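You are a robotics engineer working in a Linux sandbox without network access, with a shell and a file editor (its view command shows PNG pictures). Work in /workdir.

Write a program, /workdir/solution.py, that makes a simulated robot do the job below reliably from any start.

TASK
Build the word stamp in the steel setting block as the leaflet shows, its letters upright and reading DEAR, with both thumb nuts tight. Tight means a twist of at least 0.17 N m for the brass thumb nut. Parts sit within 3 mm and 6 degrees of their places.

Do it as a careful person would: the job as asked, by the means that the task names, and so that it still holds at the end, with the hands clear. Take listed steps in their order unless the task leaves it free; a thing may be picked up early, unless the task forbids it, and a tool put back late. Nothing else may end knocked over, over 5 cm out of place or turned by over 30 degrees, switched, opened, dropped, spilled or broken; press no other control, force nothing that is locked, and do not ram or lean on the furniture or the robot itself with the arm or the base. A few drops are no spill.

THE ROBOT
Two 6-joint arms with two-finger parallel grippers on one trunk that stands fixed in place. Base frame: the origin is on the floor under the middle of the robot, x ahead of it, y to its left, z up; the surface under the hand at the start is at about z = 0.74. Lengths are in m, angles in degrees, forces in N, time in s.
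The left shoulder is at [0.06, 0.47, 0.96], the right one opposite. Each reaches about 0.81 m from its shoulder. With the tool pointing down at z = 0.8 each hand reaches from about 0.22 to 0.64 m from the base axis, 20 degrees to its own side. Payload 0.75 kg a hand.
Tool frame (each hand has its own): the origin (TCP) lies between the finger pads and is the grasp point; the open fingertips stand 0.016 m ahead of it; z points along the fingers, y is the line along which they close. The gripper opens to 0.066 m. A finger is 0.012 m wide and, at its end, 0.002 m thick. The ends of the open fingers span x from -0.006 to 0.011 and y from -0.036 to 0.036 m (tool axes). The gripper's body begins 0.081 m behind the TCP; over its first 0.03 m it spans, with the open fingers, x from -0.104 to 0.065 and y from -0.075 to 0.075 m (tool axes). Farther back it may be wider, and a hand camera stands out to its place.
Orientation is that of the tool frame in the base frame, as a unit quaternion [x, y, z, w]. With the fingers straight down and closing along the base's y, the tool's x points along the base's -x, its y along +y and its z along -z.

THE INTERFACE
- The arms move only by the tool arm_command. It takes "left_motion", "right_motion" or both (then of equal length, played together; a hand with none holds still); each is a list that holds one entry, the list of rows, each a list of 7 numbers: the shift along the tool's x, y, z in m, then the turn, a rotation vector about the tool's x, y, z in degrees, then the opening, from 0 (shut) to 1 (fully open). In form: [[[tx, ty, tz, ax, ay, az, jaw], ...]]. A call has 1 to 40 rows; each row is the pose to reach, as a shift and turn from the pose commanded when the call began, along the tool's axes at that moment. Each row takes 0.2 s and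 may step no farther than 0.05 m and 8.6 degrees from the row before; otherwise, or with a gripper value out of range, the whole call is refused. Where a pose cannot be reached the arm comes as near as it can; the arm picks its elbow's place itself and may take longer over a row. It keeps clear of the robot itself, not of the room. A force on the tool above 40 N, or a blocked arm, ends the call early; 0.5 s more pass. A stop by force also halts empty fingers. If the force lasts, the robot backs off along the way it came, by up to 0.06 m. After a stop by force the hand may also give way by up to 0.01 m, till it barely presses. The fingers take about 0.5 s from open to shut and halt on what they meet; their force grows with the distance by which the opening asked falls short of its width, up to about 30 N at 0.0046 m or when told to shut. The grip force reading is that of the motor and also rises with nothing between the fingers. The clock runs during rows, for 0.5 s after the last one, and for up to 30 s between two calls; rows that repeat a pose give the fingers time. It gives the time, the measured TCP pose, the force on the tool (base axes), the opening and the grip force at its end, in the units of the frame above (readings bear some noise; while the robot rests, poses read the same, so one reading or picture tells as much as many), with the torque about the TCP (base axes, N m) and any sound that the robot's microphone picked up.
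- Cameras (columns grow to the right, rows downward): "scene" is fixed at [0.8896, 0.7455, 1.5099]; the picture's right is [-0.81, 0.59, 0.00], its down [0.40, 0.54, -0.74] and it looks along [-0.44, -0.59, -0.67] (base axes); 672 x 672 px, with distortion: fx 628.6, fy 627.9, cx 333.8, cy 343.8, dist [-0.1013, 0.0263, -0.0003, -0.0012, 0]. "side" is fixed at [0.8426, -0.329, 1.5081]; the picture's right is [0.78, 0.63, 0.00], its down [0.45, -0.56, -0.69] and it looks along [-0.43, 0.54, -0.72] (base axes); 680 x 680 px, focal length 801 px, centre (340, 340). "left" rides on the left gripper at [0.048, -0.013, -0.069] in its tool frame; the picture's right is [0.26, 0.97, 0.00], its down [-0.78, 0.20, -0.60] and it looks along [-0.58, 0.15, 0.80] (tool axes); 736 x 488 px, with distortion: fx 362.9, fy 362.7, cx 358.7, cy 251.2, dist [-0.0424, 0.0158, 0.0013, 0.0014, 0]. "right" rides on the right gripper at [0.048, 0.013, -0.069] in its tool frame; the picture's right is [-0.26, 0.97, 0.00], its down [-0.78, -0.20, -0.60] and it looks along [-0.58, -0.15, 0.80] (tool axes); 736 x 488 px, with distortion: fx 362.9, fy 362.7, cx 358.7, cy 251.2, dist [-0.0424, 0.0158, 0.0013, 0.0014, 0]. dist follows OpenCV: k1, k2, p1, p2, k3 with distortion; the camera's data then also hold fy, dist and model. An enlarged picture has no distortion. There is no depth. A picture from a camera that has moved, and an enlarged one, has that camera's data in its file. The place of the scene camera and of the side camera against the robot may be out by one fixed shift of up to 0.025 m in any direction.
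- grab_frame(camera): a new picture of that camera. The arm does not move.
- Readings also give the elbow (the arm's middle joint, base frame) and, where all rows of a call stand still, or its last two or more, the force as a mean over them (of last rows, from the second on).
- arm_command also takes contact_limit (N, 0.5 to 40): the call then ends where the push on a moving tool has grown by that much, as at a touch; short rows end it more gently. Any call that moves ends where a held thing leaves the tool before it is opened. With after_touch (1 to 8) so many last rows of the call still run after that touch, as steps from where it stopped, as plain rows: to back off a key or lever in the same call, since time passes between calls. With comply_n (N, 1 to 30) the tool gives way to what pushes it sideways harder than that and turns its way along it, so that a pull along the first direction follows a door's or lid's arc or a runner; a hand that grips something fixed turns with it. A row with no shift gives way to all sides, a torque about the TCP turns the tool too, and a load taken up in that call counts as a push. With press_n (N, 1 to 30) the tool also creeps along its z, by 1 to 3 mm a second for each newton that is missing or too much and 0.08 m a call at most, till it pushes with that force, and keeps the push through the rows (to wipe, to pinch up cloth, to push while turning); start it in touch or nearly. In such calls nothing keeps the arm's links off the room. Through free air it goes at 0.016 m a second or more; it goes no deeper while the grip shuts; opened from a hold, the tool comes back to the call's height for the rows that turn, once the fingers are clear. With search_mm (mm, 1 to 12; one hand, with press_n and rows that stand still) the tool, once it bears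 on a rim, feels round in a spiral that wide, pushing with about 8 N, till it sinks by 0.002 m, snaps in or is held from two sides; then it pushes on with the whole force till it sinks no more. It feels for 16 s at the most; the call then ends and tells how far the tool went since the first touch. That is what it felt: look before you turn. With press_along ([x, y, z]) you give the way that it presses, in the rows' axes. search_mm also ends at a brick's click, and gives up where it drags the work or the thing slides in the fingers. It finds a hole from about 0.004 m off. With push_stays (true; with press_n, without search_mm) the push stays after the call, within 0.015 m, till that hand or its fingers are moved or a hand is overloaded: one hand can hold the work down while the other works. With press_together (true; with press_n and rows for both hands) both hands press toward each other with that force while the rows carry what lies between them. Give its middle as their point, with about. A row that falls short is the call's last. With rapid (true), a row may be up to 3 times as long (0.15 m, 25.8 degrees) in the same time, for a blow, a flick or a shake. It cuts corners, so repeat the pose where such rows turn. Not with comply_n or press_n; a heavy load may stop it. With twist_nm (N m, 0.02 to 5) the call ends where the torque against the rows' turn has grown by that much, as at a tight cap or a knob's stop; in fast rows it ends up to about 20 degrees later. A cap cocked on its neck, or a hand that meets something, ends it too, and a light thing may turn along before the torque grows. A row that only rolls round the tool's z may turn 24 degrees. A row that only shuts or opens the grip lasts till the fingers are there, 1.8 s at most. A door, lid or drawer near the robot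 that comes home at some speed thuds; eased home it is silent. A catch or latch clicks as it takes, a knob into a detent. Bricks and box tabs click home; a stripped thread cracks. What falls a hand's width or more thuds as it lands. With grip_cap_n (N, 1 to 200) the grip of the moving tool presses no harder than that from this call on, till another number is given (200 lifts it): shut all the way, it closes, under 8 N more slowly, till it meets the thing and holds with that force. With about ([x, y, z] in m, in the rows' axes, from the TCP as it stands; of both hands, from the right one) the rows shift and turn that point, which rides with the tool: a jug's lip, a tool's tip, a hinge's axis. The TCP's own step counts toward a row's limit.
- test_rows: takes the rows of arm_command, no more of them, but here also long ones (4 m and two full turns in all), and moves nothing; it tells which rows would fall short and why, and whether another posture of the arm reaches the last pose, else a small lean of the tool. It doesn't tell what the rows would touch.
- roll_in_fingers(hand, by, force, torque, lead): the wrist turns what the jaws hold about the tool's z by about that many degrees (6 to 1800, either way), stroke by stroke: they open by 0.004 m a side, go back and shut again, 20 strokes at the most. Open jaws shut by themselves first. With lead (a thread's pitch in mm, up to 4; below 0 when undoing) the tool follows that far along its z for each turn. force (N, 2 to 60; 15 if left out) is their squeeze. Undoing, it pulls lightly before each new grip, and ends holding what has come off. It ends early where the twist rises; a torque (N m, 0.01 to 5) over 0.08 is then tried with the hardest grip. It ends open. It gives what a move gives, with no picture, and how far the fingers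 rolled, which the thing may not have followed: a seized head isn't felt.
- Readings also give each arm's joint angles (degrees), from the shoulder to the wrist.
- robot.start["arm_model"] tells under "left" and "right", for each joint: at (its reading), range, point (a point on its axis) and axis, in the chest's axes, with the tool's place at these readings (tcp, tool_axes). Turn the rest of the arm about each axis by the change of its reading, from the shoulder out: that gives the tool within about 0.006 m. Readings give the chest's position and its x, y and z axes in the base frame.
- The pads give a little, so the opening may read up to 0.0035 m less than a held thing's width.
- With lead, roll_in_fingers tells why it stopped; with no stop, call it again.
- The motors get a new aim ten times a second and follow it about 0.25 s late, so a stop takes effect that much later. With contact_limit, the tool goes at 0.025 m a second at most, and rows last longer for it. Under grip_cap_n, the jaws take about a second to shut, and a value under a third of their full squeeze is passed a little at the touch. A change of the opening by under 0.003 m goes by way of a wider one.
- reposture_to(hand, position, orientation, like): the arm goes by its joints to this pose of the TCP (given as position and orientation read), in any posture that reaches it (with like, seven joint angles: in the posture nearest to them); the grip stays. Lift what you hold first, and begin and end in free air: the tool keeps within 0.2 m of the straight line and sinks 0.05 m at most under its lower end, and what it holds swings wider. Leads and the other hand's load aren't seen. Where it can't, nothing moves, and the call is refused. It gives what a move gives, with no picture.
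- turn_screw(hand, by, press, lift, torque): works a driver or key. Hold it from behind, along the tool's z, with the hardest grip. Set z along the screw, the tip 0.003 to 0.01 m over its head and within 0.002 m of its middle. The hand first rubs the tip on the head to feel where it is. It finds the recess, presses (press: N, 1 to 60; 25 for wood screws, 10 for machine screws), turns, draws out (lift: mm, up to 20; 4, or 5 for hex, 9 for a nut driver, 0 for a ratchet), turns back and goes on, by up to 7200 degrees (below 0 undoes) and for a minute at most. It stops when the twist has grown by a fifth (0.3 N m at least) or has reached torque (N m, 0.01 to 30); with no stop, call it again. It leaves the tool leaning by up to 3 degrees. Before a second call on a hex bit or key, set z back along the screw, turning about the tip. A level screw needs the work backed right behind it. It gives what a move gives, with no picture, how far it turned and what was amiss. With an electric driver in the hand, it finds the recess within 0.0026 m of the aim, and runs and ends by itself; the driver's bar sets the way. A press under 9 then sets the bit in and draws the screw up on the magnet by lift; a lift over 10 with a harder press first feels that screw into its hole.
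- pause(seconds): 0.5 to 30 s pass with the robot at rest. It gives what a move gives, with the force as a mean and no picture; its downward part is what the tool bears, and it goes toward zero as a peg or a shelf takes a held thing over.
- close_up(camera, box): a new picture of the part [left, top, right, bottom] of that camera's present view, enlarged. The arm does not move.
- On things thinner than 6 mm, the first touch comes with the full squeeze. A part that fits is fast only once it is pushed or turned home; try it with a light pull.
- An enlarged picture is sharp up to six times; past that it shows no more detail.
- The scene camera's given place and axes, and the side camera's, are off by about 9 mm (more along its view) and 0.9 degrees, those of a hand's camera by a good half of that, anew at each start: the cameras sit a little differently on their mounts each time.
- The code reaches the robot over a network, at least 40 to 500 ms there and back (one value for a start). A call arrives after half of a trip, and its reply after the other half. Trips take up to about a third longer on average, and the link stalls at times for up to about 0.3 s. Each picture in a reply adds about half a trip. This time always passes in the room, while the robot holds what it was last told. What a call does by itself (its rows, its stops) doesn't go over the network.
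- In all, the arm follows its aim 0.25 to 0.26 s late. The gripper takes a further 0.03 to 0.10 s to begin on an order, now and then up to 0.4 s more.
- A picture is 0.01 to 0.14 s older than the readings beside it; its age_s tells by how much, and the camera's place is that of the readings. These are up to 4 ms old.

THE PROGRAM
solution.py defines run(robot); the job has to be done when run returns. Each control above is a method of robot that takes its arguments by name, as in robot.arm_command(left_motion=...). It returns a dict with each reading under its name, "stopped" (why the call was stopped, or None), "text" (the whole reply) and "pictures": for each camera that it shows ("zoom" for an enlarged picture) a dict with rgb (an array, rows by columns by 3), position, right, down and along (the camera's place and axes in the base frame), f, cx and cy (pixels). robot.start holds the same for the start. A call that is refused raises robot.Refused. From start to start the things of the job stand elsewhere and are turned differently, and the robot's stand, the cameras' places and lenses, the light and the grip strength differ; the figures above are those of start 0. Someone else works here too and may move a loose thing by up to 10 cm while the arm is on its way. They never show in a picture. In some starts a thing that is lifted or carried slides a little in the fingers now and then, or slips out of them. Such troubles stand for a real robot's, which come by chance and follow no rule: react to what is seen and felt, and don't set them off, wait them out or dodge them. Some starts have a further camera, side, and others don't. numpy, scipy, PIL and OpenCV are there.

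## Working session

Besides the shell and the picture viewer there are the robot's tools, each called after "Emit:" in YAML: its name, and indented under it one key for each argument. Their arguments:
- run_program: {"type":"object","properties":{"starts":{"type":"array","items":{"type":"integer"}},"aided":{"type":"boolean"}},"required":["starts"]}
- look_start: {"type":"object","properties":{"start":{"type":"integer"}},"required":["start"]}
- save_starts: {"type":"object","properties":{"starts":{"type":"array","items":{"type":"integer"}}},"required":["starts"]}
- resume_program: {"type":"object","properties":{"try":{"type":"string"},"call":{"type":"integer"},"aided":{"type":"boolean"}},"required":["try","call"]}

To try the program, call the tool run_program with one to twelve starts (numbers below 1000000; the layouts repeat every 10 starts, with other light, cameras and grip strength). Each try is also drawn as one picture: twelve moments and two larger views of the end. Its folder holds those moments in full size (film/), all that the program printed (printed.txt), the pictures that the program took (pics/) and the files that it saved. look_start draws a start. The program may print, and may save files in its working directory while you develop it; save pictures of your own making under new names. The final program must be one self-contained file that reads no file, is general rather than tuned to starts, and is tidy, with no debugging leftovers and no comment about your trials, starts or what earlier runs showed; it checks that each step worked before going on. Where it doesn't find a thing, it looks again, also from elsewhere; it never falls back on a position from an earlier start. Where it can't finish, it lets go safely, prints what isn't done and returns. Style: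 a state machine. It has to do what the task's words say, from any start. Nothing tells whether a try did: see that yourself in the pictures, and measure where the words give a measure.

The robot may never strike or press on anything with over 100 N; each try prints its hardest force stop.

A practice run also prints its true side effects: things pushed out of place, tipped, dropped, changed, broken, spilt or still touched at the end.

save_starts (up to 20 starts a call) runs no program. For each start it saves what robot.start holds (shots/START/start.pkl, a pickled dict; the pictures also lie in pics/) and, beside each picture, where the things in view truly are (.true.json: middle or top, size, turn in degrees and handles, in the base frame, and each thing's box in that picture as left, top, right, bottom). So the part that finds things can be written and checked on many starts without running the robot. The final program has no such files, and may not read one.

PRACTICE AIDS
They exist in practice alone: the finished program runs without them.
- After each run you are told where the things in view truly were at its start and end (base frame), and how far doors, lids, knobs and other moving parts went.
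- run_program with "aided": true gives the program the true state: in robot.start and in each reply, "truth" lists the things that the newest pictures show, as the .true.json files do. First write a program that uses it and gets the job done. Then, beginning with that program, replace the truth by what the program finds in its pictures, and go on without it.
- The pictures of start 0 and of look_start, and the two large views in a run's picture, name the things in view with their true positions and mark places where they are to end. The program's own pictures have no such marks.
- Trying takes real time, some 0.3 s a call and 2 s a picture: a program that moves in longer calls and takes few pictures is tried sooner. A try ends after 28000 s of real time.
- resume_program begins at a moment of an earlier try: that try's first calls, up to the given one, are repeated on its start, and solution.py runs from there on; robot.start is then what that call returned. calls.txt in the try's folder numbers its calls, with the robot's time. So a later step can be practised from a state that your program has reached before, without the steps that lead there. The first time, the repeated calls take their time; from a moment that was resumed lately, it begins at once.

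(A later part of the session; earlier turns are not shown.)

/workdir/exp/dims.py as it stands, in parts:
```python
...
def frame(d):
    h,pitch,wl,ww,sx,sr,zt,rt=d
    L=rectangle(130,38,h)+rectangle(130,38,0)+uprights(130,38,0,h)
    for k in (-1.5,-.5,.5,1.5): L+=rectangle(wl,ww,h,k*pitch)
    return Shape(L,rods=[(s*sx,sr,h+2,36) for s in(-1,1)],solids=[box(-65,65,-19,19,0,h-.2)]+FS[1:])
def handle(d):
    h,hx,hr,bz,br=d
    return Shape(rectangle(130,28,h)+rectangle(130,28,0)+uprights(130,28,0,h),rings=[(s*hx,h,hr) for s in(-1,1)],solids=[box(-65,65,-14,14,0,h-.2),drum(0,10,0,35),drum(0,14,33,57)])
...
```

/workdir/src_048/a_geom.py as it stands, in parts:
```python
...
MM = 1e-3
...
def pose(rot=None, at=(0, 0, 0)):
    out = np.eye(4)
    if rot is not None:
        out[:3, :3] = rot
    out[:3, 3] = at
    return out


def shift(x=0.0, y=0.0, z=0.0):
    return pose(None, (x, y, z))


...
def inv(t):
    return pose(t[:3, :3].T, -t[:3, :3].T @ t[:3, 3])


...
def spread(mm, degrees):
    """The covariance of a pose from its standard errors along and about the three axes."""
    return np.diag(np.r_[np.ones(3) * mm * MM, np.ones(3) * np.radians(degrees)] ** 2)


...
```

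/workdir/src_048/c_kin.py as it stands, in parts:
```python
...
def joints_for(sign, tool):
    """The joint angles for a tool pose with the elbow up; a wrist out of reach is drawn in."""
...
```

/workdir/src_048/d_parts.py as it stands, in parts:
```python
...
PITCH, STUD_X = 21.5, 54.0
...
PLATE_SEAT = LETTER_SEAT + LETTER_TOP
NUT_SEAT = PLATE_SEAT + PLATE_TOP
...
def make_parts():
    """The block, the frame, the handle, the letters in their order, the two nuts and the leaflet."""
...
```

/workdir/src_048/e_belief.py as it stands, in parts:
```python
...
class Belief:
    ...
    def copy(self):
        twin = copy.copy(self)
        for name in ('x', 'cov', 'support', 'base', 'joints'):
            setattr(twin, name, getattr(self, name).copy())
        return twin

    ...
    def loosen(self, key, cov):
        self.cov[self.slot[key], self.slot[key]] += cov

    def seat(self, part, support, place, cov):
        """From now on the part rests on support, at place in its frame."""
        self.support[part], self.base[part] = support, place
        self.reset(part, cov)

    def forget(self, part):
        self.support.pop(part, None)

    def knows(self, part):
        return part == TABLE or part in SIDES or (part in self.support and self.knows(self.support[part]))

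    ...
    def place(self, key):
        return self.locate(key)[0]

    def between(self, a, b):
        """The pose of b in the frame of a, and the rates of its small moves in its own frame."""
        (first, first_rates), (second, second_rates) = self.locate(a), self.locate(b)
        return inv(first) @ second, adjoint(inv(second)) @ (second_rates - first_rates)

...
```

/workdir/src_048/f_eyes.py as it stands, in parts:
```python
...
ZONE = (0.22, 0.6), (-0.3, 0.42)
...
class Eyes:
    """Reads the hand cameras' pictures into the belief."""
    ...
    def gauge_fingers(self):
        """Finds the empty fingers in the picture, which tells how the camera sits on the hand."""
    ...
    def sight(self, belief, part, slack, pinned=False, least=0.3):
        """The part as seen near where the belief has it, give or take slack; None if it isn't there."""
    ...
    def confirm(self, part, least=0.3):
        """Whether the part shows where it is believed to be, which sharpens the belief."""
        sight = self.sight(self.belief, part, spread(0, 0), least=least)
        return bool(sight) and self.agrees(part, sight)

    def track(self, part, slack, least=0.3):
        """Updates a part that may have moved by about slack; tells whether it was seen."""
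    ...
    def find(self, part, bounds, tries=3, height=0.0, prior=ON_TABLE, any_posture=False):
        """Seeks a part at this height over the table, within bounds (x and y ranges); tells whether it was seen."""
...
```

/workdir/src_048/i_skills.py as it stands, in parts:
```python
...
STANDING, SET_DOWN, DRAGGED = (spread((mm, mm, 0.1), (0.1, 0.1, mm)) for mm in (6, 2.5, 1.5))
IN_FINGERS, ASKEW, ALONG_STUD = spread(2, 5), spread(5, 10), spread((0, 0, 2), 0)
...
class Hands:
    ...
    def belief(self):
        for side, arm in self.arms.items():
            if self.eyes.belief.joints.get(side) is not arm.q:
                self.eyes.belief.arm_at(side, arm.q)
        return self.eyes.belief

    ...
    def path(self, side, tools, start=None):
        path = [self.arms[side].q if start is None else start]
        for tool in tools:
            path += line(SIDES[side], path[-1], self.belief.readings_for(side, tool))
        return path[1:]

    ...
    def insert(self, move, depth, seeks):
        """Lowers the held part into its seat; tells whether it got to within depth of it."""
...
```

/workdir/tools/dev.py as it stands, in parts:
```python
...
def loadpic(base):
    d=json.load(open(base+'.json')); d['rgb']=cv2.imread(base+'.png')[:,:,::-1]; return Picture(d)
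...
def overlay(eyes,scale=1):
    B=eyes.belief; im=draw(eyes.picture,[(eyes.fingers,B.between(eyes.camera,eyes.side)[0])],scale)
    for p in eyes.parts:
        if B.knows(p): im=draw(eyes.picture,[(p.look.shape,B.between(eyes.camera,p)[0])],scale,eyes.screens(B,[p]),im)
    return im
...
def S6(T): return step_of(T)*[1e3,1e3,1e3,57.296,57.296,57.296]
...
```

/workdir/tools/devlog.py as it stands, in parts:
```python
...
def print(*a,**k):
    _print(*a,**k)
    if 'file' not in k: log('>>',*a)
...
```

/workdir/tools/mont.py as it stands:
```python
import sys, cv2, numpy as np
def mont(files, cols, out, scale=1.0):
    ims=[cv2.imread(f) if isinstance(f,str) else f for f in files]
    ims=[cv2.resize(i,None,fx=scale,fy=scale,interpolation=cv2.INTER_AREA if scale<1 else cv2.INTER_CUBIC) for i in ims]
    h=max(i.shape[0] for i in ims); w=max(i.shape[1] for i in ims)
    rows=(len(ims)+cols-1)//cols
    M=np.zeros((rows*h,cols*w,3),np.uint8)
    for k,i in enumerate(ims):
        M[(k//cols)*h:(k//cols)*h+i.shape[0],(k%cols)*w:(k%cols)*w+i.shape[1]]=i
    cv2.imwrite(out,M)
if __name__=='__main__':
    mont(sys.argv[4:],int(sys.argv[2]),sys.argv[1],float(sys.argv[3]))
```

View /workdir/view/189c.png

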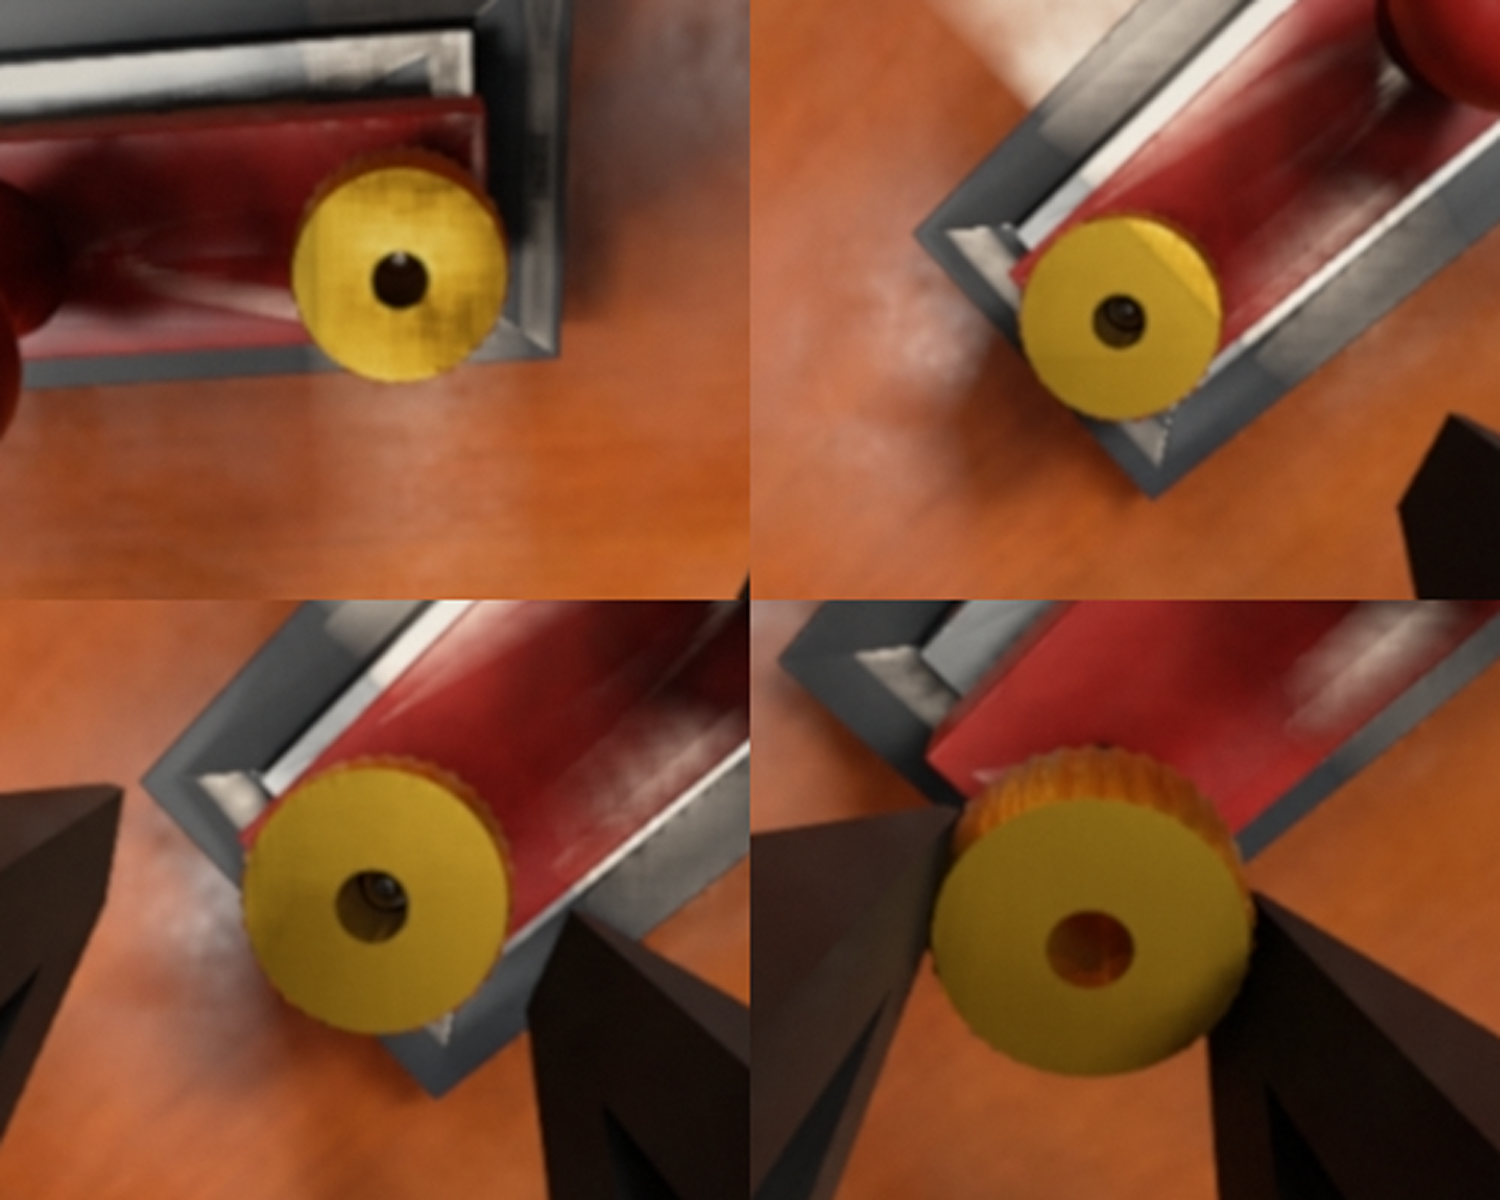

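```bash
cd /workdir; cat tools/dev.py; cat tools/devlog.py; cat tools/ed.py; cat src/c_kin.py
```

```text
import sys,json,pickle,glob,time,os
sys.path.insert(0,'/workdir/tools')
from mont import mont
for f in sorted(glob.glob('/workdir/src/[a-z]_*.py')): exec(compile(open(f).read(),f,'exec'))
np.set_printoptions(precision=2,suppress=True,linewidth=170)
def loadpic(base):
    d=json.load(open(base+'.json')); d['rgb']=cv2.imread(base+'.png')[:,:,::-1]; return Picture(d)
def loadpk(f):
    d=pickle.load(open(f,'rb')); return Picture(d['pic']),d['r']
def truepose(x,y,yaw,z=0.74): return shift(x,y,z)@turn('z',yaw)
def draw(pic,items,scale=1,others=(),img=None):
    im=cv2.resize(pic.rgb[:,:,::-1].astype(np.uint8),None,fx=scale,fy=scale,interpolation=cv2.INTER_CUBIC) if img is None else img
    im=np.ascontiguousarray(im)
    for shape,place in items:
        e=Edges(pic,shape,place,others,3,piece_px=7)
        if not e.count: continue
        g,w=e.match(np.zeros(e.count),1.0)
        for p,ww in zip(e.origin,w):
            cv2.circle(im,tuple(int(round(v*16)) for v in (p+.5)*scale-.5),16,(0,255,0) if ww>0.15 else (255,0,255),-1,cv2.LINE_AA,4)
    return im
def overlay(eyes,scale=1):
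    B=eyes.belief; im=draw(eyes.picture,[(eyes.fingers,B.between(eyes.camera,eyes.side)[0])],scale)
    for p in eyes.parts:
        if B.knows(p): im=draw(eyes.picture,[(p.look.shape,B.between(eyes.camera,p)[0])],scale,eyes.screens(B,[p]),im)
    return im
def P6(v): return pose_of(np.r_[np.array(v[:3])*MM,np.radians(v[3:6])])
def S6(T): return step_of(T)*[1e3,1e3,1e3,57.296,57.296,57.296]
def toolof(r,side): return pose(Rotation.from_quat(r[side+'_orientation']).as_matrix(),r[side+'_position'])
NAMES={'steel setting block':0,'letter frame':1,'red stamp handle':2,'letter block':3,'brass thumb nut':7,'stamp leaflet':9}
def layout(s):
    """true poses of the parts of a layout, in make_parts order"""
    best={}
    for st in (s%10,s%10+10):
        for f in sorted(glob.glob(f'/workdir/shots/{st}/pics/*.true.json')):
            T=json.load(open(f))['things']
            for n,i in NAMES.items():
                L=[truepose(*t['centre'][:2],t['yaw']) for t in T if t['name']==n]
                if len(L)>len(best.get(i,[])): best[i]=L
    return [t for i in sorted(best) for t in best[i]]
def errors(eyes,truth):
    out=[]
    for i,p in enumerate(eyes.parts):
        if not eyes.belief.knows(p): out.append('--'); continue
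        if i>=len(truth): out.append('(%.3f,%.3f,%.0f)'%(*eyes.belief.place(p)[:2,3],yaw_of(eyes.belief.place(p)))); continue
        T=eyes.belief.place(p); c=[truth[7],truth[8]] if i in(7,8) else [truth[i]]
        t=min(c,key=lambda t:np.linalg.norm((t-T)[:3,3])); d=(T-t)[:3,3]*1e3
        out.append('%.1f,%.1f,%.0f'%(d[0],d[1],wrap(yaw_of(T)-yaw_of(t),p.look.period)))
    return ' | '.join(out)
PARTS=make_parts()
def restore(run,n):
    """Eyes as they were just after look n of a run (before tracking)"""
    d=pickle.load(open(f'{run}/v{n:03d}.pkl','rb')); ix=lambda k:PARTS[k] if isinstance(k,int) else k
    E=Eyes(PARTS); B=E.belief; B.x,B.cov,B.joints=d['x'],d['cov'],d['joints']
    B.support={ix(k):ix(v) for k,v in d['support'].items()}; B.base={ix(k):v for k,v in d['base'].items()}
    f=sorted((x for x in glob.glob(f'{run}/pics/*.json') if '/000_' not in x and 'true' not in x),key=lambda x:int(os.path.basename(x).split('_')[0]))[looks(run).index(n)]
    E.show(d['side'],loadpic(f[:-5]),B.joints[d['side']],d['opening']); E.bare=np.unpackbits(d['bare'])[:E.bare.size].reshape(E.bare.shape)>0
    [p.assume(k) for p,k in zip(PARTS,d.get('postures',[0]*10))]
    E.truth=d['truth']; return E
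def looks(run): return sorted(int(os.path.basename(f)[1:-4]) for f in glob.glob(run+'/v*.pkl'))
def load_state(run,name):
    """(eyes, dump) at the start of a state"""
    d=pickle.load(open(f'{run}/{name}.pkl','rb')); ix=lambda k:PARTS[k] if isinstance(k,int) else k
    E=Eyes(PARTS); B=E.belief; B.x,B.cov,B.joints=d['x'],d['cov'],d['joints']
    B.support={ix(k):ix(v) for k,v in d['support'].items()}; B.base={ix(k):v for k,v in d['base'].items()}
    E.bare=np.unpackbits(d['bare'])[:E.bare.size].reshape(E.bare.shape)>0
    [p.assume(k) for p,k in zip(PARTS,d.get('postures',[0]*10))]
    return E,d
# ---- dev logging (appended at build time only)
import sys,pickle,time,traceback,os
np.set_printoptions(precision=2,suppress=True,linewidth=200)
_LOG=open('log.txt','w'); _N=[0]; _J=[None]
def log(*a): print(*a,file=_LOG,flush=True)
def S6(T): return step_of(T)*[1e3,1e3,1e3,57.296,57.296,57.296]
def draw(pic,items,others=(),img=None):
    im=np.ascontiguousarray(pic.rgb[:,:,::-1].astype(np.uint8)) if img is None else img
    for shape,place in items:
        e=Edges(pic,shape,place,others,3,piece_px=9)
        if not e.count: continue
        g,w=e.match(np.zeros(e.count),1.0)
        for p,ww in zip(e.origin,w):
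            cv2.circle(im,tuple(int(round(v*16)) for v in p),14,(0,255,0) if ww>0.15 else (255,0,255),-1,cv2.LINE_AA,4)
    return im
def overlay(eyes):
    B=eyes.belief; im=draw(eyes.picture,[(eyes.fingers,B.between(eyes.camera,eyes.side)[0])])
    for p in eyes.parts:
        if B.knows(p): im=draw(eyes.picture,[(p.look.shape,B.between(eyes.camera,p)[0])],eyes.screens(B,[p]),im)
    return im
_pend=[None]
def _flush():
    if _pend[0]:
        eyes,name=_pend[0]; _pend[0]=None
        im=overlay(eyes); cv2.putText(im,name,(5,20),0,.6,(0,255,255),2); cv2.imwrite(name+'.jpg',im)
def _wrap(cls,name,after=None,before=None):
    f=getattr(cls,name)
    def g(self,*a,**k):
        if before: before(self,*a,**k)
        r=f(self,*a,**k)
        if after: after(self,r,*a,**k)
        return r
    setattr(cls,name,g)
def _call(self,r,control,**k):
    _N[0]+=1
    if control not in('grab_frame','close_up'):
        log('   #%d t%.0f %s %s xyz'%(_N[0],r['clock'],self.side[0],control[:4]),self.tool[:3,3]*1e3,'F',np.array(r.get(self.side+'_mean force',r[self.side+'_ft_force'])),'w %.1f'%(self.opening*1e3),'g %.0f'%r[self.side+'_gripper_force'],r['stopped'] or '', *[l for l in r['text'].split('\n') if 'sound' in l or 'heard' in l or 'short' in l])
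    if control=='roll_in_fingers': log(r['text'])
_wrap(Arm,'call',_call,lambda s,c,**k:_flush())
_wrap(Arm,'picture',lambda s,r,*a:_N.__setitem__(0,_N[0]+1),lambda s,*a:_flush())
_L={}
_wrap(Sight,'__init__',lambda s,r,*a:_L.__setitem__('s',s))
_wrap(Belief,'learn',lambda s,r,c,k,si,z:_L.update(chi=r,l=si))
def _look(self,r,side):
    _pend[0]=(self.eyes,'v%03d'%_N[0]); log('  look v%03d'%_N[0],side)
    B=self.eyes.belief; P=self.parts; ix=lambda k:P.index(k) if k in P else k
    pickle.dump(dict(x=B.x,cov=B.cov,support={ix(k):ix(v) for k,v in B.support.items()},base={ix(k):v for k,v in B.base.items()},joints=B.joints,postures=[p.posture for p in P],side=side,opening=self.arms[side].opening,bare=np.packbits(self.eyes.bare),truth=self.arms[side].reply.get('truth')),open('v%03d.pkl'%_N[0],'wb'))
_wrap(Hands,'look',_look)
def _rel(self,part):
    B=self.belief
    if not B.knows(part): return ''
    return '%s %s'%(B.support[part],S6(B.between(B.support[part],part)[0]))
_sight=Eyes.sight
def _s(self,belief,part,slack,pinned=False,least=.3):
    r=_sight(self,belief,part,slack,pinned,least); s=_L['s']
    sh=self.share(belief,part,s.place) if not pinned and s.score else 0
    if sh and (slack.any() or (not r and sh>max(least,.3))): log('     sight',part,'ok' if r else 'NO','%.2f,%.2f/%.2f'%(s.score,s.weakest,sh),'moved',S6(inv(belief.between(self.camera,part)[0])@s.place))
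    return r
Eyes.sight=_s
_wrap(Eyes,'track',lambda s,r,p,*a,**k:r and log('      ->',p,'on',_rel(s,p),'chi %.0f'%_L['chi']))
_wrap(Eyes,'agrees',lambda s,r,p,*a:r or log('      surprise',p,'%.0f'%_L['chi']))
def _roll(s,r,move,level,stops,free,**k):
    arm=s.arms[move.side]; log('      roll%s q5 %.0f twist %.3f T %.3f Fz %.0f h %.2f lvl %.1f'%('' if free else '*',arm.q[5],arm.sign*(arm.q[5]-arm.aim[5])*.107,arm.torque,arm.push,s.height(move)*1e3,level*1e3),'astray',s.astray(move).round(1),'lag',(arm.aim-arm.q)[1:3],*(['bias',arm.bias[:5]] if free else []),r or '')
_wrap(Hands,'roll',_roll)
_wrap(Hands,'wind_back',lambda s,r,move,*a:log('      wound h %.2f turns %.2f gap %.2f'%(s.height(move)*1e3,s.turns.get(move.part,0),s.belief.between(s.parts[2],move.part)[0][2,3]*1e3-PLATE_TOP),'astray',s.astray(move).round(1),'handle',_rel(s,s.parts[2]),'block',S6(s.belief.place(s.parts[0]))[[0,1,5]]))
_wrap(Arm,'haul',lambda s,r,p:log('      haul lag',s.aim-s.q,'miss',p[-1]-s.q))
_wrap(Hands,'tighten',lambda s,r,m,t:log('      tightened to',t,'loose',r))
MOST_TROUBLES=9
_wrap(Hands,'sector',lambda s,r,*a:log('      sector',np.array(r)))
_wrap(Hands,'draw',None,lambda s,m,way:log('      draw',way*1e3))
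_wrap(Hands,'insert',lambda s,r,m,*a:log('      inserted',r,'%.1f'%(s.height(m)*1e3)))
_wrap(Job,'seat_of',lambda s,r,p:log('      sits',p,r is not None,_rel(s,p)))
_wrap(Arm,'trim',None,lambda s,c:log('      trim',c))
_wrap(Eyes,'find',lambda s,r,p,*a,**k:log('     find',p,r,*(['posture %d'%p.posture] if p.posture else []),*(['%.2f,%.2f'%(_L['l'].score,_L['l'].weakest),_rel(s,p)] if r else [])))
_wrap(Job,'examine',lambda s,r,p:log('     examined',p,r,p.posture))
_wrap(Eyes,'gauge_fingers',lambda s,r:log('     gauge',r))
_OFF=['']
_wrap(Hands,'offset',lambda s,r,key,goal:log('      off',key,r[0]*1e3,np.degrees(r[1])) if sys._getframe(2).f_code.co_name in('lower','centre') else None)
def _mv(m): return 'None' if m is None or m.hold is None else '%s %s hold %s -> %s %s'%(m.part,m.side,np.r_[m.hold.tool[:3,3]*1e3,yaw_of(m.hold.tool@turn('y',180)),angle_between(m.hold.tool[:3,2],-UP)],m.support,S6(m.place))
def _dump(job,state):
    B=job.eyes.belief; P=job.parts; ix=lambda k:P.index(k) if k in P else k; m=job.move
    plain=lambda o:{k:v for k,v in vars(o).items() if isinstance(v,(int,float,str,set,np.ndarray,np.floating))}
    pickle.dump(dict(x=B.x,cov=B.cov,support={ix(k):ix(v) for k,v in B.support.items()},base={ix(k):v for k,v in B.base.items()},joints=B.joints,bare=np.packbits(job.eyes.bare),
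        postures=[p.posture for p in P],arms={s:plain(a) for s,a in job.hands.arms.items()},hands=plain(job.hands),lost={ix(k):v for k,v in job.hands.lost.items()},turns={ix(k):v for k,v in job.hands.turns.items()},steps=[(ix(p),w.name) for p,w in job.steps],job=plain(job),state=state,
        move=m and (ix(m.part),m.side,m.part.holds.index(m.hold) if m.hold in m.part.holds else 0,ix(m.support),m.place)),open('s%03d_%s.pkl'%(_N[0],state),'wb'))
class _Start:
    """robot whose start holds what a fresh Arm needs"""
    def __init__(s,robot,run):
        import json
        s._r=robot; s.start=dict(robot.start); s.start['pictures']={}
        for side in SIDES:
            d=json.load(open(run+'/pics/000_%s.json'%side)) if os.path.exists(run+'/pics/000_%s.json'%side) else json.load(open('/workdir/start0/pics/000_%s.json'%side)); d['rgb']=np.zeros((8,8,3)); s.start['pictures'][side]=d
    def __getattr__(s,k): return getattr(s._r,k)
def load_job(robot,run,name):
    run='/workdir/runs/'+run; d=pickle.load(open(run+'/'+name+'.pkl','rb')); job=Job(_Start(robot,run)); P=job.parts; ix=lambda k:P[k] if isinstance(k,int) else k
    [p.assume(k) for p,k in zip(P,d.get('postures',[]))]
    B=job.eyes.belief; B.x,B.cov,B.joints=d['x'],d['cov'],d['joints']; _N[0]=int(name[1:4])
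    B.support={ix(k):ix(v) for k,v in d['support'].items()}; B.base={ix(k):v for k,v in d['base'].items()}
    job.eyes.bare=np.unpackbits(d['bare'])[:job.eyes.bare.size].reshape(job.eyes.bare.shape)>0
    for s,a in job.hands.arms.items():
        if 'arms' in d: vars(a).update({k:v for k,v in d['arms'][s].items() if k not in('q','tool')})
    if 'arms' in d:
        vars(job.hands).update(d['hands']); m=d['move']
        if 'steps' in d: job.steps=[(P[i],Work[w]) for i,w in d['steps']]; vars(job).update(d['job']); job.hands.lost={P[k]:v for k,v in d['lost'].items()}; job.hands.turns={P[k]:v for k,v in d.get('turns',{}).items()}
        else: job.steps=job.steps[len(d['done']):]
        if m:
            if isinstance(m[2],int): h=P[m[0]].holds[m[2]]
            else: h=Hold((0,0,0),0,0,0,0); vars(h).update(m[2])
            job.move=Move(P[m[0]],m[1],h,ix(m[3]),m[4])
        job.hands.look(m[1] if m else 'left')
    return job,d
for _st in State:
    if hasattr(Job,_st.name.lower()):
        _wrap(Job,_st.name.lower(),(lambda s,r:log('  move',_mv(s.move))) if _st.name=='CHOOSE' else None,(lambda n:lambda s:(log('==',n,s.move.part if s.move else '','at',_N[0],'cpu %.0f'%time.process_time()),_dump(s,n)))(_st.name))
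_ti=Trouble.__init__
def _t(self,*a): log('!! TROUBLE',*a); _ti(self,*a)
Trouble.__init__=_t
_print=print
def print(*a,**k):
    _print(*a,**k)
    if 'file' not in k: log('>>',*a)
_run=run
def run(robot):
    try: _run(robot)
    finally: _flush()
def sub(f,a,b):
    f='/workdir/src/'+f if '/' not in f else f
    s=open(f).read(); assert s.count(a)==1,(f,s.count(a),a); open(f,'w').write(s.replace(a,b))
def cut(f,a,b,new):
    """replace from the start of a to the start of b"""
    f='/workdir/src/'+f if '/' not in f else f
    s=open(f).read(); i=s.index(a); j=s.index(b,i) if b else len(s); open(f,'w').write(s[:i]+new+s[j:])


# ---------------------------------------------------------------- kinematics

SIDES = {'left': 1, 'right': -1}
UPPER_ARM, FOREARM, HAND = (0.05967, 0.3), 0.3, 0.1997
STRETCH = np.hypot(*UPPER_ARM) + FOREARM
LIMITS = np.array([(-175, 175), (-104, 70), (2, 178), (-175, 175), (-105, 126), (-175, 175)], float)


def shoulder_of(sign):
    return np.array([0.06, 0.47 * sign, 0.96])


def links(sign, q):
    """The frames of shoulder, elbow, wrist and tool at joint angles q."""
    shoulder = pose(None, shoulder_of(sign)) @ turn('z', -sign * q[0]) @ turn('y', q[1])
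    elbow = shoulder @ shift(UPPER_ARM[0], 0, UPPER_ARM[1]) @ turn('y', q[2] - 90)
    wrist = elbow @ shift(FOREARM) @ turn('x', -sign * q[3]) @ turn('y', q[4])
    return shoulder, elbow, wrist, wrist @ shift(HAND) @ turn('x', -sign * q[5]) @ turn('y', 90)


def tool_at(sign, q):
    return links(sign, q)[3]


def joints_for(sign, tool):
    """The joint angles for a tool pose with the elbow up; a wrist out of reach is drawn in."""
    to_wrist = tool[:3, 3] - HAND * tool[:3, 2] - shoulder_of(sign)
    upper, bend = np.hypot(*UPPER_ARM), np.arctan2(*UPPER_ARM)
    far = min(np.linalg.norm(to_wrist), STRETCH)
    at_shoulder = np.arccos(np.clip((upper ** 2 + far ** 2 - FOREARM ** 2) / (2 * upper * far), -1, 1))
    at_elbow = np.arccos(np.clip((far ** 2 - upper ** 2 - FOREARM ** 2) / (2 * upper * FOREARM), -1, 1))
    q = np.degrees([-sign * np.arctan2(to_wrist[1], to_wrist[0]),
                    np.arctan2(np.hypot(*to_wrist[:2]), to_wrist[2]) - at_shoulder - bend, at_elbow + bend])
    m = inv(turn('z', -sign * q[0]) @ turn('y', q[1] + q[2] - 90)) @ tool @ turn('y', -90)
    return np.r_[q, np.degrees([-sign * np.arctan2(m[1, 0], -m[2, 0]), np.arccos(np.clip(m[0, 0], -1, 1)),
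                                -sign * np.arctan2(m[0, 1], m[0, 2])])]


def jacobian(sign, q):
    """The tool's shift (m) and turn (rad), in base axes, for one radian of each joint."""
    shoulder, elbow, wrist, tool = links(sign, q)
    axes = np.array([-sign * UP, shoulder[:3, 1], elbow[:3, 1],
                     -sign * elbow[:3, 0], wrist[:3, 1], -sign * wrist[:3, 0]])
    points = np.array([f[:3, 3] for f in (shoulder, shoulder, elbow, elbow, wrist, wrist)])
    return np.vstack([np.cross(axes, tool[:3, 3] - points).T, axes.T])


def hanging(at, yaw):
    """The tool pointing down at this place; at yaw 0 its camera looks along the base's x."""
    return pose(None, at) @ turn('z', yaw) @ turn('y', 180)
```

```bash
cd /workdir
cat > exp/r189.py <<'E'
import sys; sys.path.insert(0,'/workdir/tools')
from dev import *
R='/workdir/runs/048_start189/pics/'
t0=pose(Rotation.from_quat([0,1,0.004,-0.006]).as_matrix(),[0.4078,0.3309,1.0447])
M=inv(t0)@loadpic('/workdir/start0/pics/000_left').given
P=make_parts(); block,frame,handle,*L,n1,n2,leaf=P
E=Eyes(P)
def show(n,op=0.066):
    pic=loadpic(R+'%03d_left'%n); q=joints_for(1,pic.given@inv(M)); E.show('left',pic,q,op); return pic
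show(7); print('gauge',E.gauge_fingers())
for n in (7,10,13):
    show(n); print(n,[E.find(p,ZONE) if not E.belief.knows(p) else E.confirm(p) for p in (block,handle,frame,n1,n2)])
for p in (handle,frame,n1,n2): E.belief.forget(p)
B=E.belief
B.seat(frame,block,shift(z=.01),frame.play); B.seat(handle,frame,shift(z=PLATE_SEAT*MM),handle.play)
B.loosen(block,STANDING)
for n,op in ((289,.066),(346,.066),(356,.022),(360,.022)):
    show(n,op); print(n,E.track(block,STANDING,.1),E.confirm(frame,.04),E.confirm(handle,.04),S6(E.belief.place(block)))
E.belief.loosen(block,DRAGGED)
end=np.sign((inv(E.belief.place(frame))@E.belief.place('left'))[0,3])
E.belief.seat(n1,frame,shift(end*STUD_X*MM,0,(NUT_SEAT+5.3)*MM),n1.play)
for n,op in ((378,.066),(381,.066),(383,.037)):
    show(n,op); print(n,E.track(block,STANDING),E.confirm(frame),E.confirm(handle),S6(E.belief.place(block)))
    keep=E.belief.copy()
    s=E.sight(E.belief,n1,ASKEW); print('  sight',s and (s.score,s.weakest,S6(inv(E.belief.between(E.camera,frame)[0])@s.place)-[0,0,NUT_SEAT,0,0,0]))
    print('  track',E.track(n1,ASKEW),S6(E.belief.between(frame,n1)[0])-[0,0,NUT_SEAT,0,0,0])
    cv2.imwrite('view/r189_%d.png'%n,overlay(E,2)); E.belief=keep
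E
python exp/r189.py; grep -h "sits.*nut" runs/04[57]_start*/log.txt | head -60
```

```text
gauge True
7 [True, True, True, True, True]
10 [np.True_, np.True_, np.True_, np.True_, False]
13 [np.True_, np.True_, np.True_, False, False]
289 False False False [441.65 168.27 738.97   0.02  -0.04  89.5 ]
346 True True True [440.87 165.12 738.82   0.04   0.01  89.22]
356 True True True [442.48 168.29 739.27   0.13   0.06  89.59]
360 True True True [443.06 167.18 740.09   0.2    0.08  89.64]
378 True False True [442.98 166.01 740.29   0.05   0.1   89.41]
  sight (np.float64(0.8636363636363636), np.float64(0.83004640141863), array([-56.13,  -1.8 ,   6.08,   2.85,   0.59,   0.  ]))
  track True [-56.12  -1.79   6.05   2.84   0.58  -0.  ]
381 True True False [442.22 166.37 739.99   0.05   0.12  89.37]
  sight (np.float64(0.9024390243902439), np.float64(0.8773680449727312), array([-55.77,  -2.25,   7.12,  -2.58,   6.94,   0.03]))
  track True [-55.77  -2.25   7.09  -2.58   6.92  -0.  ]
383 True True False [442.48 166.47 739.89   0.06   0.14  89.4 ]
  sight (np.float64(0.8958333333333334), np.float64(0.8539481834817338), array([-54.66,  -1.26,   6.77,   0.91,   1.24,   0.  ]))
  track True [-54.67  -1.26   6.75   0.9    1.23  -0.  ]
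      sits second nut False table [ 383.37 -117.09   -0.01    0.     -0.      0.01]
      sits second nut False table [363.78  24.27  -0.01   0.    -0.     0.01]
      sits second nut False table [321.9   37.8   -0.     0.    -0.01   0.  ]
      sits second nut False table [361.34  16.89  -0.     0.    -0.01  -0.  ]
      sits second nut False table [322.96  36.55   0.     0.    -0.01   0.01]
      sits second nut False table [360.19  19.01  -0.     0.    -0.     0.  ]
      sits second nut False table [321.9   37.01  -0.     0.    -0.01  -0.  ]
      sits second nut False table [360.71  17.73  -0.     0.    -0.     0.  ]
      sits second nut False table [319.71  40.17   0.01   0.    -0.     0.  ]
      sits second nut False table [360.44  19.06  -0.     0.    -0.     0.  ]
      sits second nut False table [280.39  99.46  -0.02  -0.    -0.01  -0.06]
      sits second nut False table [280.32  99.49  -0.03  -0.    -0.01  -0.07]
      sits second nut False table [337.07  20.91  -0.01  -0.    -0.     0.  ]
      sits second nut False table [361.38 -22.45  -0.01  -0.    -0.     0.  ]
      sits second nut False table [384.62 -16.86   0.    -0.     0.    -0.89]
      sits first nut False table [517.32  -0.35  -0.01   0.    -0.     0.02]
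      sits first nut False table [319.9   20.75   0.     0.     0.    59.93]
      sits first nut True frame [-54.01   0.11  43.84   0.42   0.06  90.  ]
      sits first nut True frame [-54.     0.    43.84   0.     0.     0.  ]
      sits second nut False table [412.72  16.31  -0.01   0.    -0.02   0.07]
      sits second nut True frame [ 54.08  -0.21  43.33   0.7    0.33 -45.  ]
      sits second nut True frame [54.   -0.   43.33  0.    0.    0.  ]
      sits first nut True frame [-54.39  -0.12  39.17   1.27  -0.4   -0.02]
      sits second nut True frame [54.19 -0.3  38.07  1.29 -0.05 -0.  ]
      sits first nut True frame [-53.82  -0.08  38.37   0.63   0.2   -0.  ]
      sits second nut True frame [54.18 -0.45 37.86  0.97  0.42 -0.01]
      sits first nut False table [377.44 -28.15  -0.02   0.03  -0.01   0.2 ]
      sits first nut False table [320.31  -1.45   0.     0.     0.    -0.13]
      sits first nut True frame [-55.29   0.28  43.25   1.44   0.37 -45.  ]
      sits first nut True frame [-54.     0.    43.25   0.     0.     0.  ]
      sits second nut False table [483.02  14.39  -0.09  -0.01  -0.02  -0.12]
      sits second nut False table [359.9    0.68   0.     0.     0.     0.1 ]
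      sits second nut True frame [53.99 -0.2  43.21  0.48 -0.45  0.  ]
      sits second nut True frame [54.    0.   43.21  0.    0.    0.  ]
      sits first nut True frame [-54.34  -0.22  39.52   1.03  -0.74   0.  ]
      sits second nut True frame [53.99 -0.3  38.15  0.86 -0.66  0.  ]
      sits first nut True frame [-54.04  -0.    38.76   0.23  -0.12   0.  ]
      sits second nut True frame [54.02 -0.06 38.36  0.17 -0.18  0.  ]
      sits first nut True frame [-54.05  -0.12  38.1    0.48  -0.32   0.  ]
      sits first nut True frame [-54.02  -0.11  38.3    0.56  -0.46  -0.  ]
      sits second nut True frame [54.01 -0.32 38.09  0.7  -0.3  -0.  ]
      sits first nut False table [291.14  84.66  -0.02   0.02   0.01  -0.03]
      sits first nut True frame [ -55.4     0.18   42.92    1.39    3.13 -134.97]
      sits first nut True frame [-54.     0.    42.92   0.     0.     0.  ]
      sits second nut False table [ 443.33 -135.59   -0.03   -0.03   -0.     -0.12]
      sits second nut False table [ 415.91 -112.36    0.01   -0.     -0.01   -0.  ]
      sits second nut False table [320.35  -0.63   0.     0.     0.    -0.02]
      sits second nut True frame [  54.04    0.16   43.64   -0.22   -0.03 -180.  ]
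      sits second nut True frame [54.    0.   43.64  0.    0.    0.  ]
      sits first nut True frame [-54.38  -0.15  38.81   0.78  -0.25  -0.  ]
      sits second nut True frame [53.73 -0.1  37.88 -0.08  0.13  0.  ]
      sits first nut True frame [-54.15  -0.04  38.51  -0.09   0.21  -0.  ]
      sits second nut True frame [53.97 -0.17 38.2  -0.04  0.2   0.  ]
      sits first nut False table [392.39 -61.06   0.    -0.01  -0.01  -0.06]
      sits first nut False table [319.97  18.76   0.     0.     0.     0.03]
      sits first nut False left [  3.1    0.26  22.79 -89.94 155.78  -1.24]
      sits first nut True frame [-54.93   0.05  43.65   2.56  -2.88  44.98]
      sits first nut True frame [-54.     0.    43.65   0.     0.     0.  ]
      sits second nut False table [ 385.91 -126.64   -0.05   -0.02   -0.     -0.1 ]
      sits second nut False table [320.53   1.35   0.     0.     0.    -0.05]
```

```bash
cd /workdir; python - <<'E'
import cv2,numpy as np
a=cv2.imread('view/r189_378.png')[20:420,60:1000]
b=cv2.imread('view/r189_381.png')[0:460,560:1400]
M=np.zeros((860,940,3),np.uint8); M[:400]=a; M[400:,:840]=b
cv2.imwrite('view/189d.png',cv2.resize(M,None,fx=1.5,fy=1.5))
E
grep -h "sits.*nut True\|sits.*nut False frame" runs/0[34]*_start*/log.txt | python -c "
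import sys,re,numpy as np
L=[]
for l in sys.stdin:
    v=[float(x) for x in re.findall(r'-?\d+\.\d*',l)]
    if len(v)==6:
        r=np.hypot(abs(v[0])-54,v[1])
        if r>0.001: L.append((r,v[2]-37.6,'True' in l))
L=np.array(L); print(len(L), np.percentile(L[:,0],[50,90,95,99]), np.percentile(L[:,1],[1,50,90,95,99]))
print(L[(L[:,0]>1.7)|(L[:,2]==0)].round(1))"
```

```text
375 [0.17464249 0.49933606 1.04795154 3.59755369] [-7.8000e-03  1.5700e+00  6.0660e+00  6.3160e+00  8.7724e+00]
[[ 4.6  7.   0. ]
 [ 3.6  5.   0. ]
 [ 3.6 -0.6  0. ]
 [ 1.5  8.9  0. ]
 [ 2.   6.6  1. ]
 [ 1.6  9.4  0. ]
 [ 1.8  8.1  1. ]
 [ 0.7  8.7  0. ]
 [ 0.7  8.7  0. ]
 [ 2.2  9.4  0. ]
 [ 1.9  9.8  0. ]
 [ 1.8  4.2  1. ]
 [ 1.7  6.4  1. ]
 [17.3  1.2  0. ]
 [17.3  1.2  0. ]]
```

View /workdir/view/189d.png

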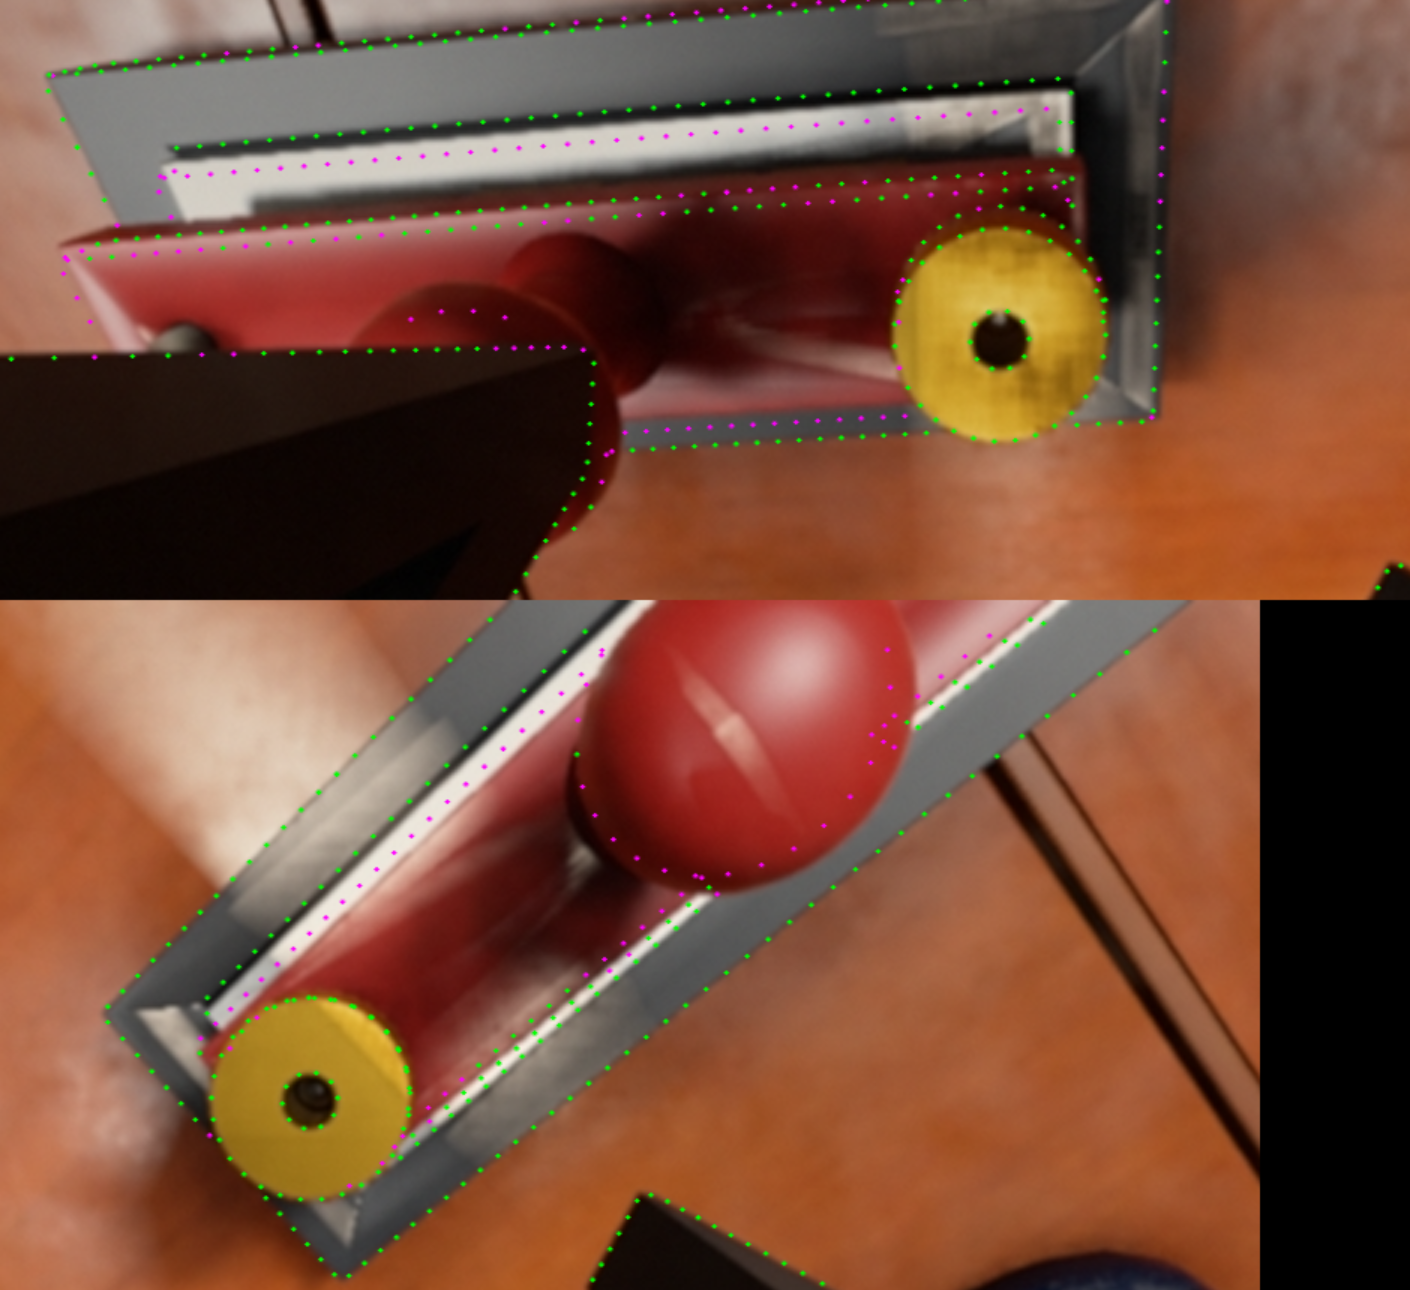

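```bash
cd /workdir; cat >> exp/r189.py <<'E'
print('---- free frame')
for n,op in ((378,.066),(381,.066),(383,.037)):
    show(n,op); E.belief.loosen(block,DRAGGED); E.track(block,STANDING)
    keep=E.belief.copy()
    for p in (frame,handle):
        s=E.sight(E.belief,p,IN_FINGERS,least=.05); print(n,p,s and ('%.2f %.2f'%(s.score,s.weakest),S6(inv(E.belief.between(E.camera,block)[0])@s.place)))
    E.belief.loosen(frame,IN_FINGERS)
    print('   ',E.confirm(handle,.05),E.confirm(n1),E.confirm(frame,.05),E.confirm(handle,.05),S6(E.belief.between(block,frame)[0]),S6(E.belief.between(frame,n1)[0]))
    cv2.imwrite('view/r189_%d.png'%n,overlay(E,2)); E.belief=keep
E
python exp/r189.py | sed -n '/free/,$p'; sed -n 322,336p runs/048_start189/calls.txt
```

```text
---- free frame
378 frame ('0.96 0.96', array([-0.39, -0.18,  9.55,  3.05,  1.06,  0.28]))
378 handle ('0.86 0.83', array([-1.93, -0.78, 38.45,  0.35, -0.37, -0.1 ]))
    True True True True [-0.74 -0.85  8.58 -0.5  -0.86 -0.08] [-54.16   0.02  42.97   0.08  -0.3   -0.  ]
381 frame ('0.93 0.93', array([ 0.09,  1.19,  8.68,  0.36, -1.29, -0.14]))
381 handle ('0.76 0.65', array([-0.09, -0.45, 38.37, -0.05, -1.07, -0.21]))
    True True True True [-0.59 -0.43 10.19 -0.09 -0.35 -0.07] [-53.98  -0.12  42.96   0.19   0.17   0.  ]
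383 frame ('1.00 1.00', array([ 0.94,  0.77,  9.48,  0.32, -0.38, -0.07]))
383 handle ('0.83 0.82', array([-0.8 , -0.41, 37.29,  0.1 , -0.2 , -0.21]))
    True True True True [-1.13 -0.41  9.28 -0.    0.11 -0.09] [-53.92  -0.08  43.26   0.29   0.35  -0.  ]
322 656.6 s arm_command
323 658.1 s arm_command
324 659.6 s arm_command
325 661.2 s arm_command
326 662.8 s arm_command
327 666.6 s arm_command
328 667.9 s arm_command
329 669.2 s arm_command
330 671.3 s arm_command
331 672.8 s arm_command
332 673.7 s reposture_to
333 673.9 s grab_frame
334 683.1 s arm_command
335 683.3 s grab_frame
336 686.0 s arm_command
```

```bash
cd /workdir; cat >> exp/r189.py <<'E'
print('---- top down')
for n,op in ((378,.066),(381,.066),(383,.037)):
    show(n,op); E.belief.loosen(block,SET_DOWN)
    for p in (n1,handle,frame,block):
        s=E.sight(E.belief,p,spread(0,0),least=.05); ok=E.confirm(p,.05); print(n,p,ok,s and '%.2f %.2f'%(s.score,s.weakest),S6(E.belief.place(block)),S6(E.belief.between(block,frame)[0]))
    cv2.imwrite('view/r189_%d.png'%n,overlay(E,2))
a=cv2.imread('view/r189_378.png')[0:420,60:1000]
b=cv2.imread('view/r189_381.png')[0:460,560:1400]
M=np.zeros((880,940,3),np.uint8); M[:420]=a; M[420:,:840]=b
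cv2.imwrite('view/189d.png',cv2.resize(M,None,fx=1.5,fy=1.5))
E
python exp/r189.py | sed -n '/top down/,$p'; grep -H "sits.*nut False frame" runs/0[34]*_start*/log.txt
```

```text
---- top down
378 first nut True 0.84 0.81 [443.63 164.26 739.82   0.06   0.3   90.75] [ 0.09  0.9   9.9  -0.04 -0.02  0.01]
378 handle True 0.88 0.87 [444.58 164.24 739.77   0.16   0.26  89.47] [ 0.11  0.9   9.89 -0.03 -0.02  0.02]
378 frame True 0.96 0.96 [444.41 163.84 739.79   0.05   0.2   89.46] [ 0.12  0.86  9.88 -0.04 -0.02  0.02]
378 setting block False 0.86 0.81 [444.41 163.84 739.79   0.05   0.2   89.46] [ 0.12  0.86  9.88 -0.04 -0.02  0.02]
381 first nut True 0.69 0.68 [443.78 165.37 739.75   0.02   0.22  88.87] [ 0.11  0.86  9.89 -0.04 -0.02  0.02]
381 handle True 0.84 0.70 [443.11 165.18 739.76   0.03   0.16  89.23] [ 0.12  0.85  9.89 -0.03 -0.02  0.03]
381 frame True 1.00 1.00 [443.05 165.12 739.75   0.04   0.19  89.28] [ 0.12  0.86  9.89 -0.03 -0.02  0.04]
381 setting block False 0.87 0.85 [443.05 165.12 739.75   0.04   0.19  89.28] [ 0.12  0.86  9.89 -0.03 -0.02  0.04]
383 first nut True 0.88 0.82 [443.15 165.22 739.76   0.     0.23  89.38] [ 0.12  0.86  9.89 -0.03 -0.02  0.04]
383 handle True 0.90 0.90 [443.1  165.05 739.73   0.08   0.23  89.3 ] [ 0.13  0.86  9.89 -0.03 -0.02  0.04]
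383 frame True 0.96 0.93 [443.15 165.05 739.73   0.05   0.2   89.28] [ 0.13  0.86  9.89 -0.03 -0.02  0.04]
383 setting block False 0.84 0.82 [443.15 165.05 739.73   0.05   0.2   89.28] [ 0.13  0.86  9.89 -0.03 -0.02  0.04]
runs/032_start30/log.txt:      sits second nut False frame [-58.07   2.06  44.61  -0.69  -2.03  89.99]
runs/033_start102/log.txt:      sits second nut False frame [51.52  2.62 42.62 -0.66  1.86 89.99]
runs/040_start116/log.txt:      sits first nut False frame [-50.41  -0.17  37.03   4.13  24.6    0.  ]
runs/041_start124/log.txt:      sits second nut False frame [-55.5   -0.34  46.55   6.29  -3.3  179.86]
runs/041_start128/log.txt:      sits second nut False frame [53.22 -1.36 46.97 -4.31 -4.36 89.92]
runs/041_start128/log.txt:      sits second nut False frame [53.46 -0.37 46.31  1.45 -3.22  0.03]
runs/041_start128/log.txt:      sits second nut False frame [53.46 -0.37 46.31  1.45 -3.22  0.03]
runs/041_start128/log.txt:      sits second nut False frame [ 53.17   2.04  47.03   3.51  -4.41 -44.97]
runs/041_start128/log.txt:      sits second nut False frame [ 53.87  -1.92  47.4    5.13  -3.47 -89.92]
runs/042_start141/log.txt:      sits second nut False frame [36.84 -2.38 38.85 -1.67 -1.42 -0.  ]
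runs/042_start141/log.txt:      sits second nut False frame [36.84 -2.38 38.85 -1.67 -1.42 -0.  ]
```

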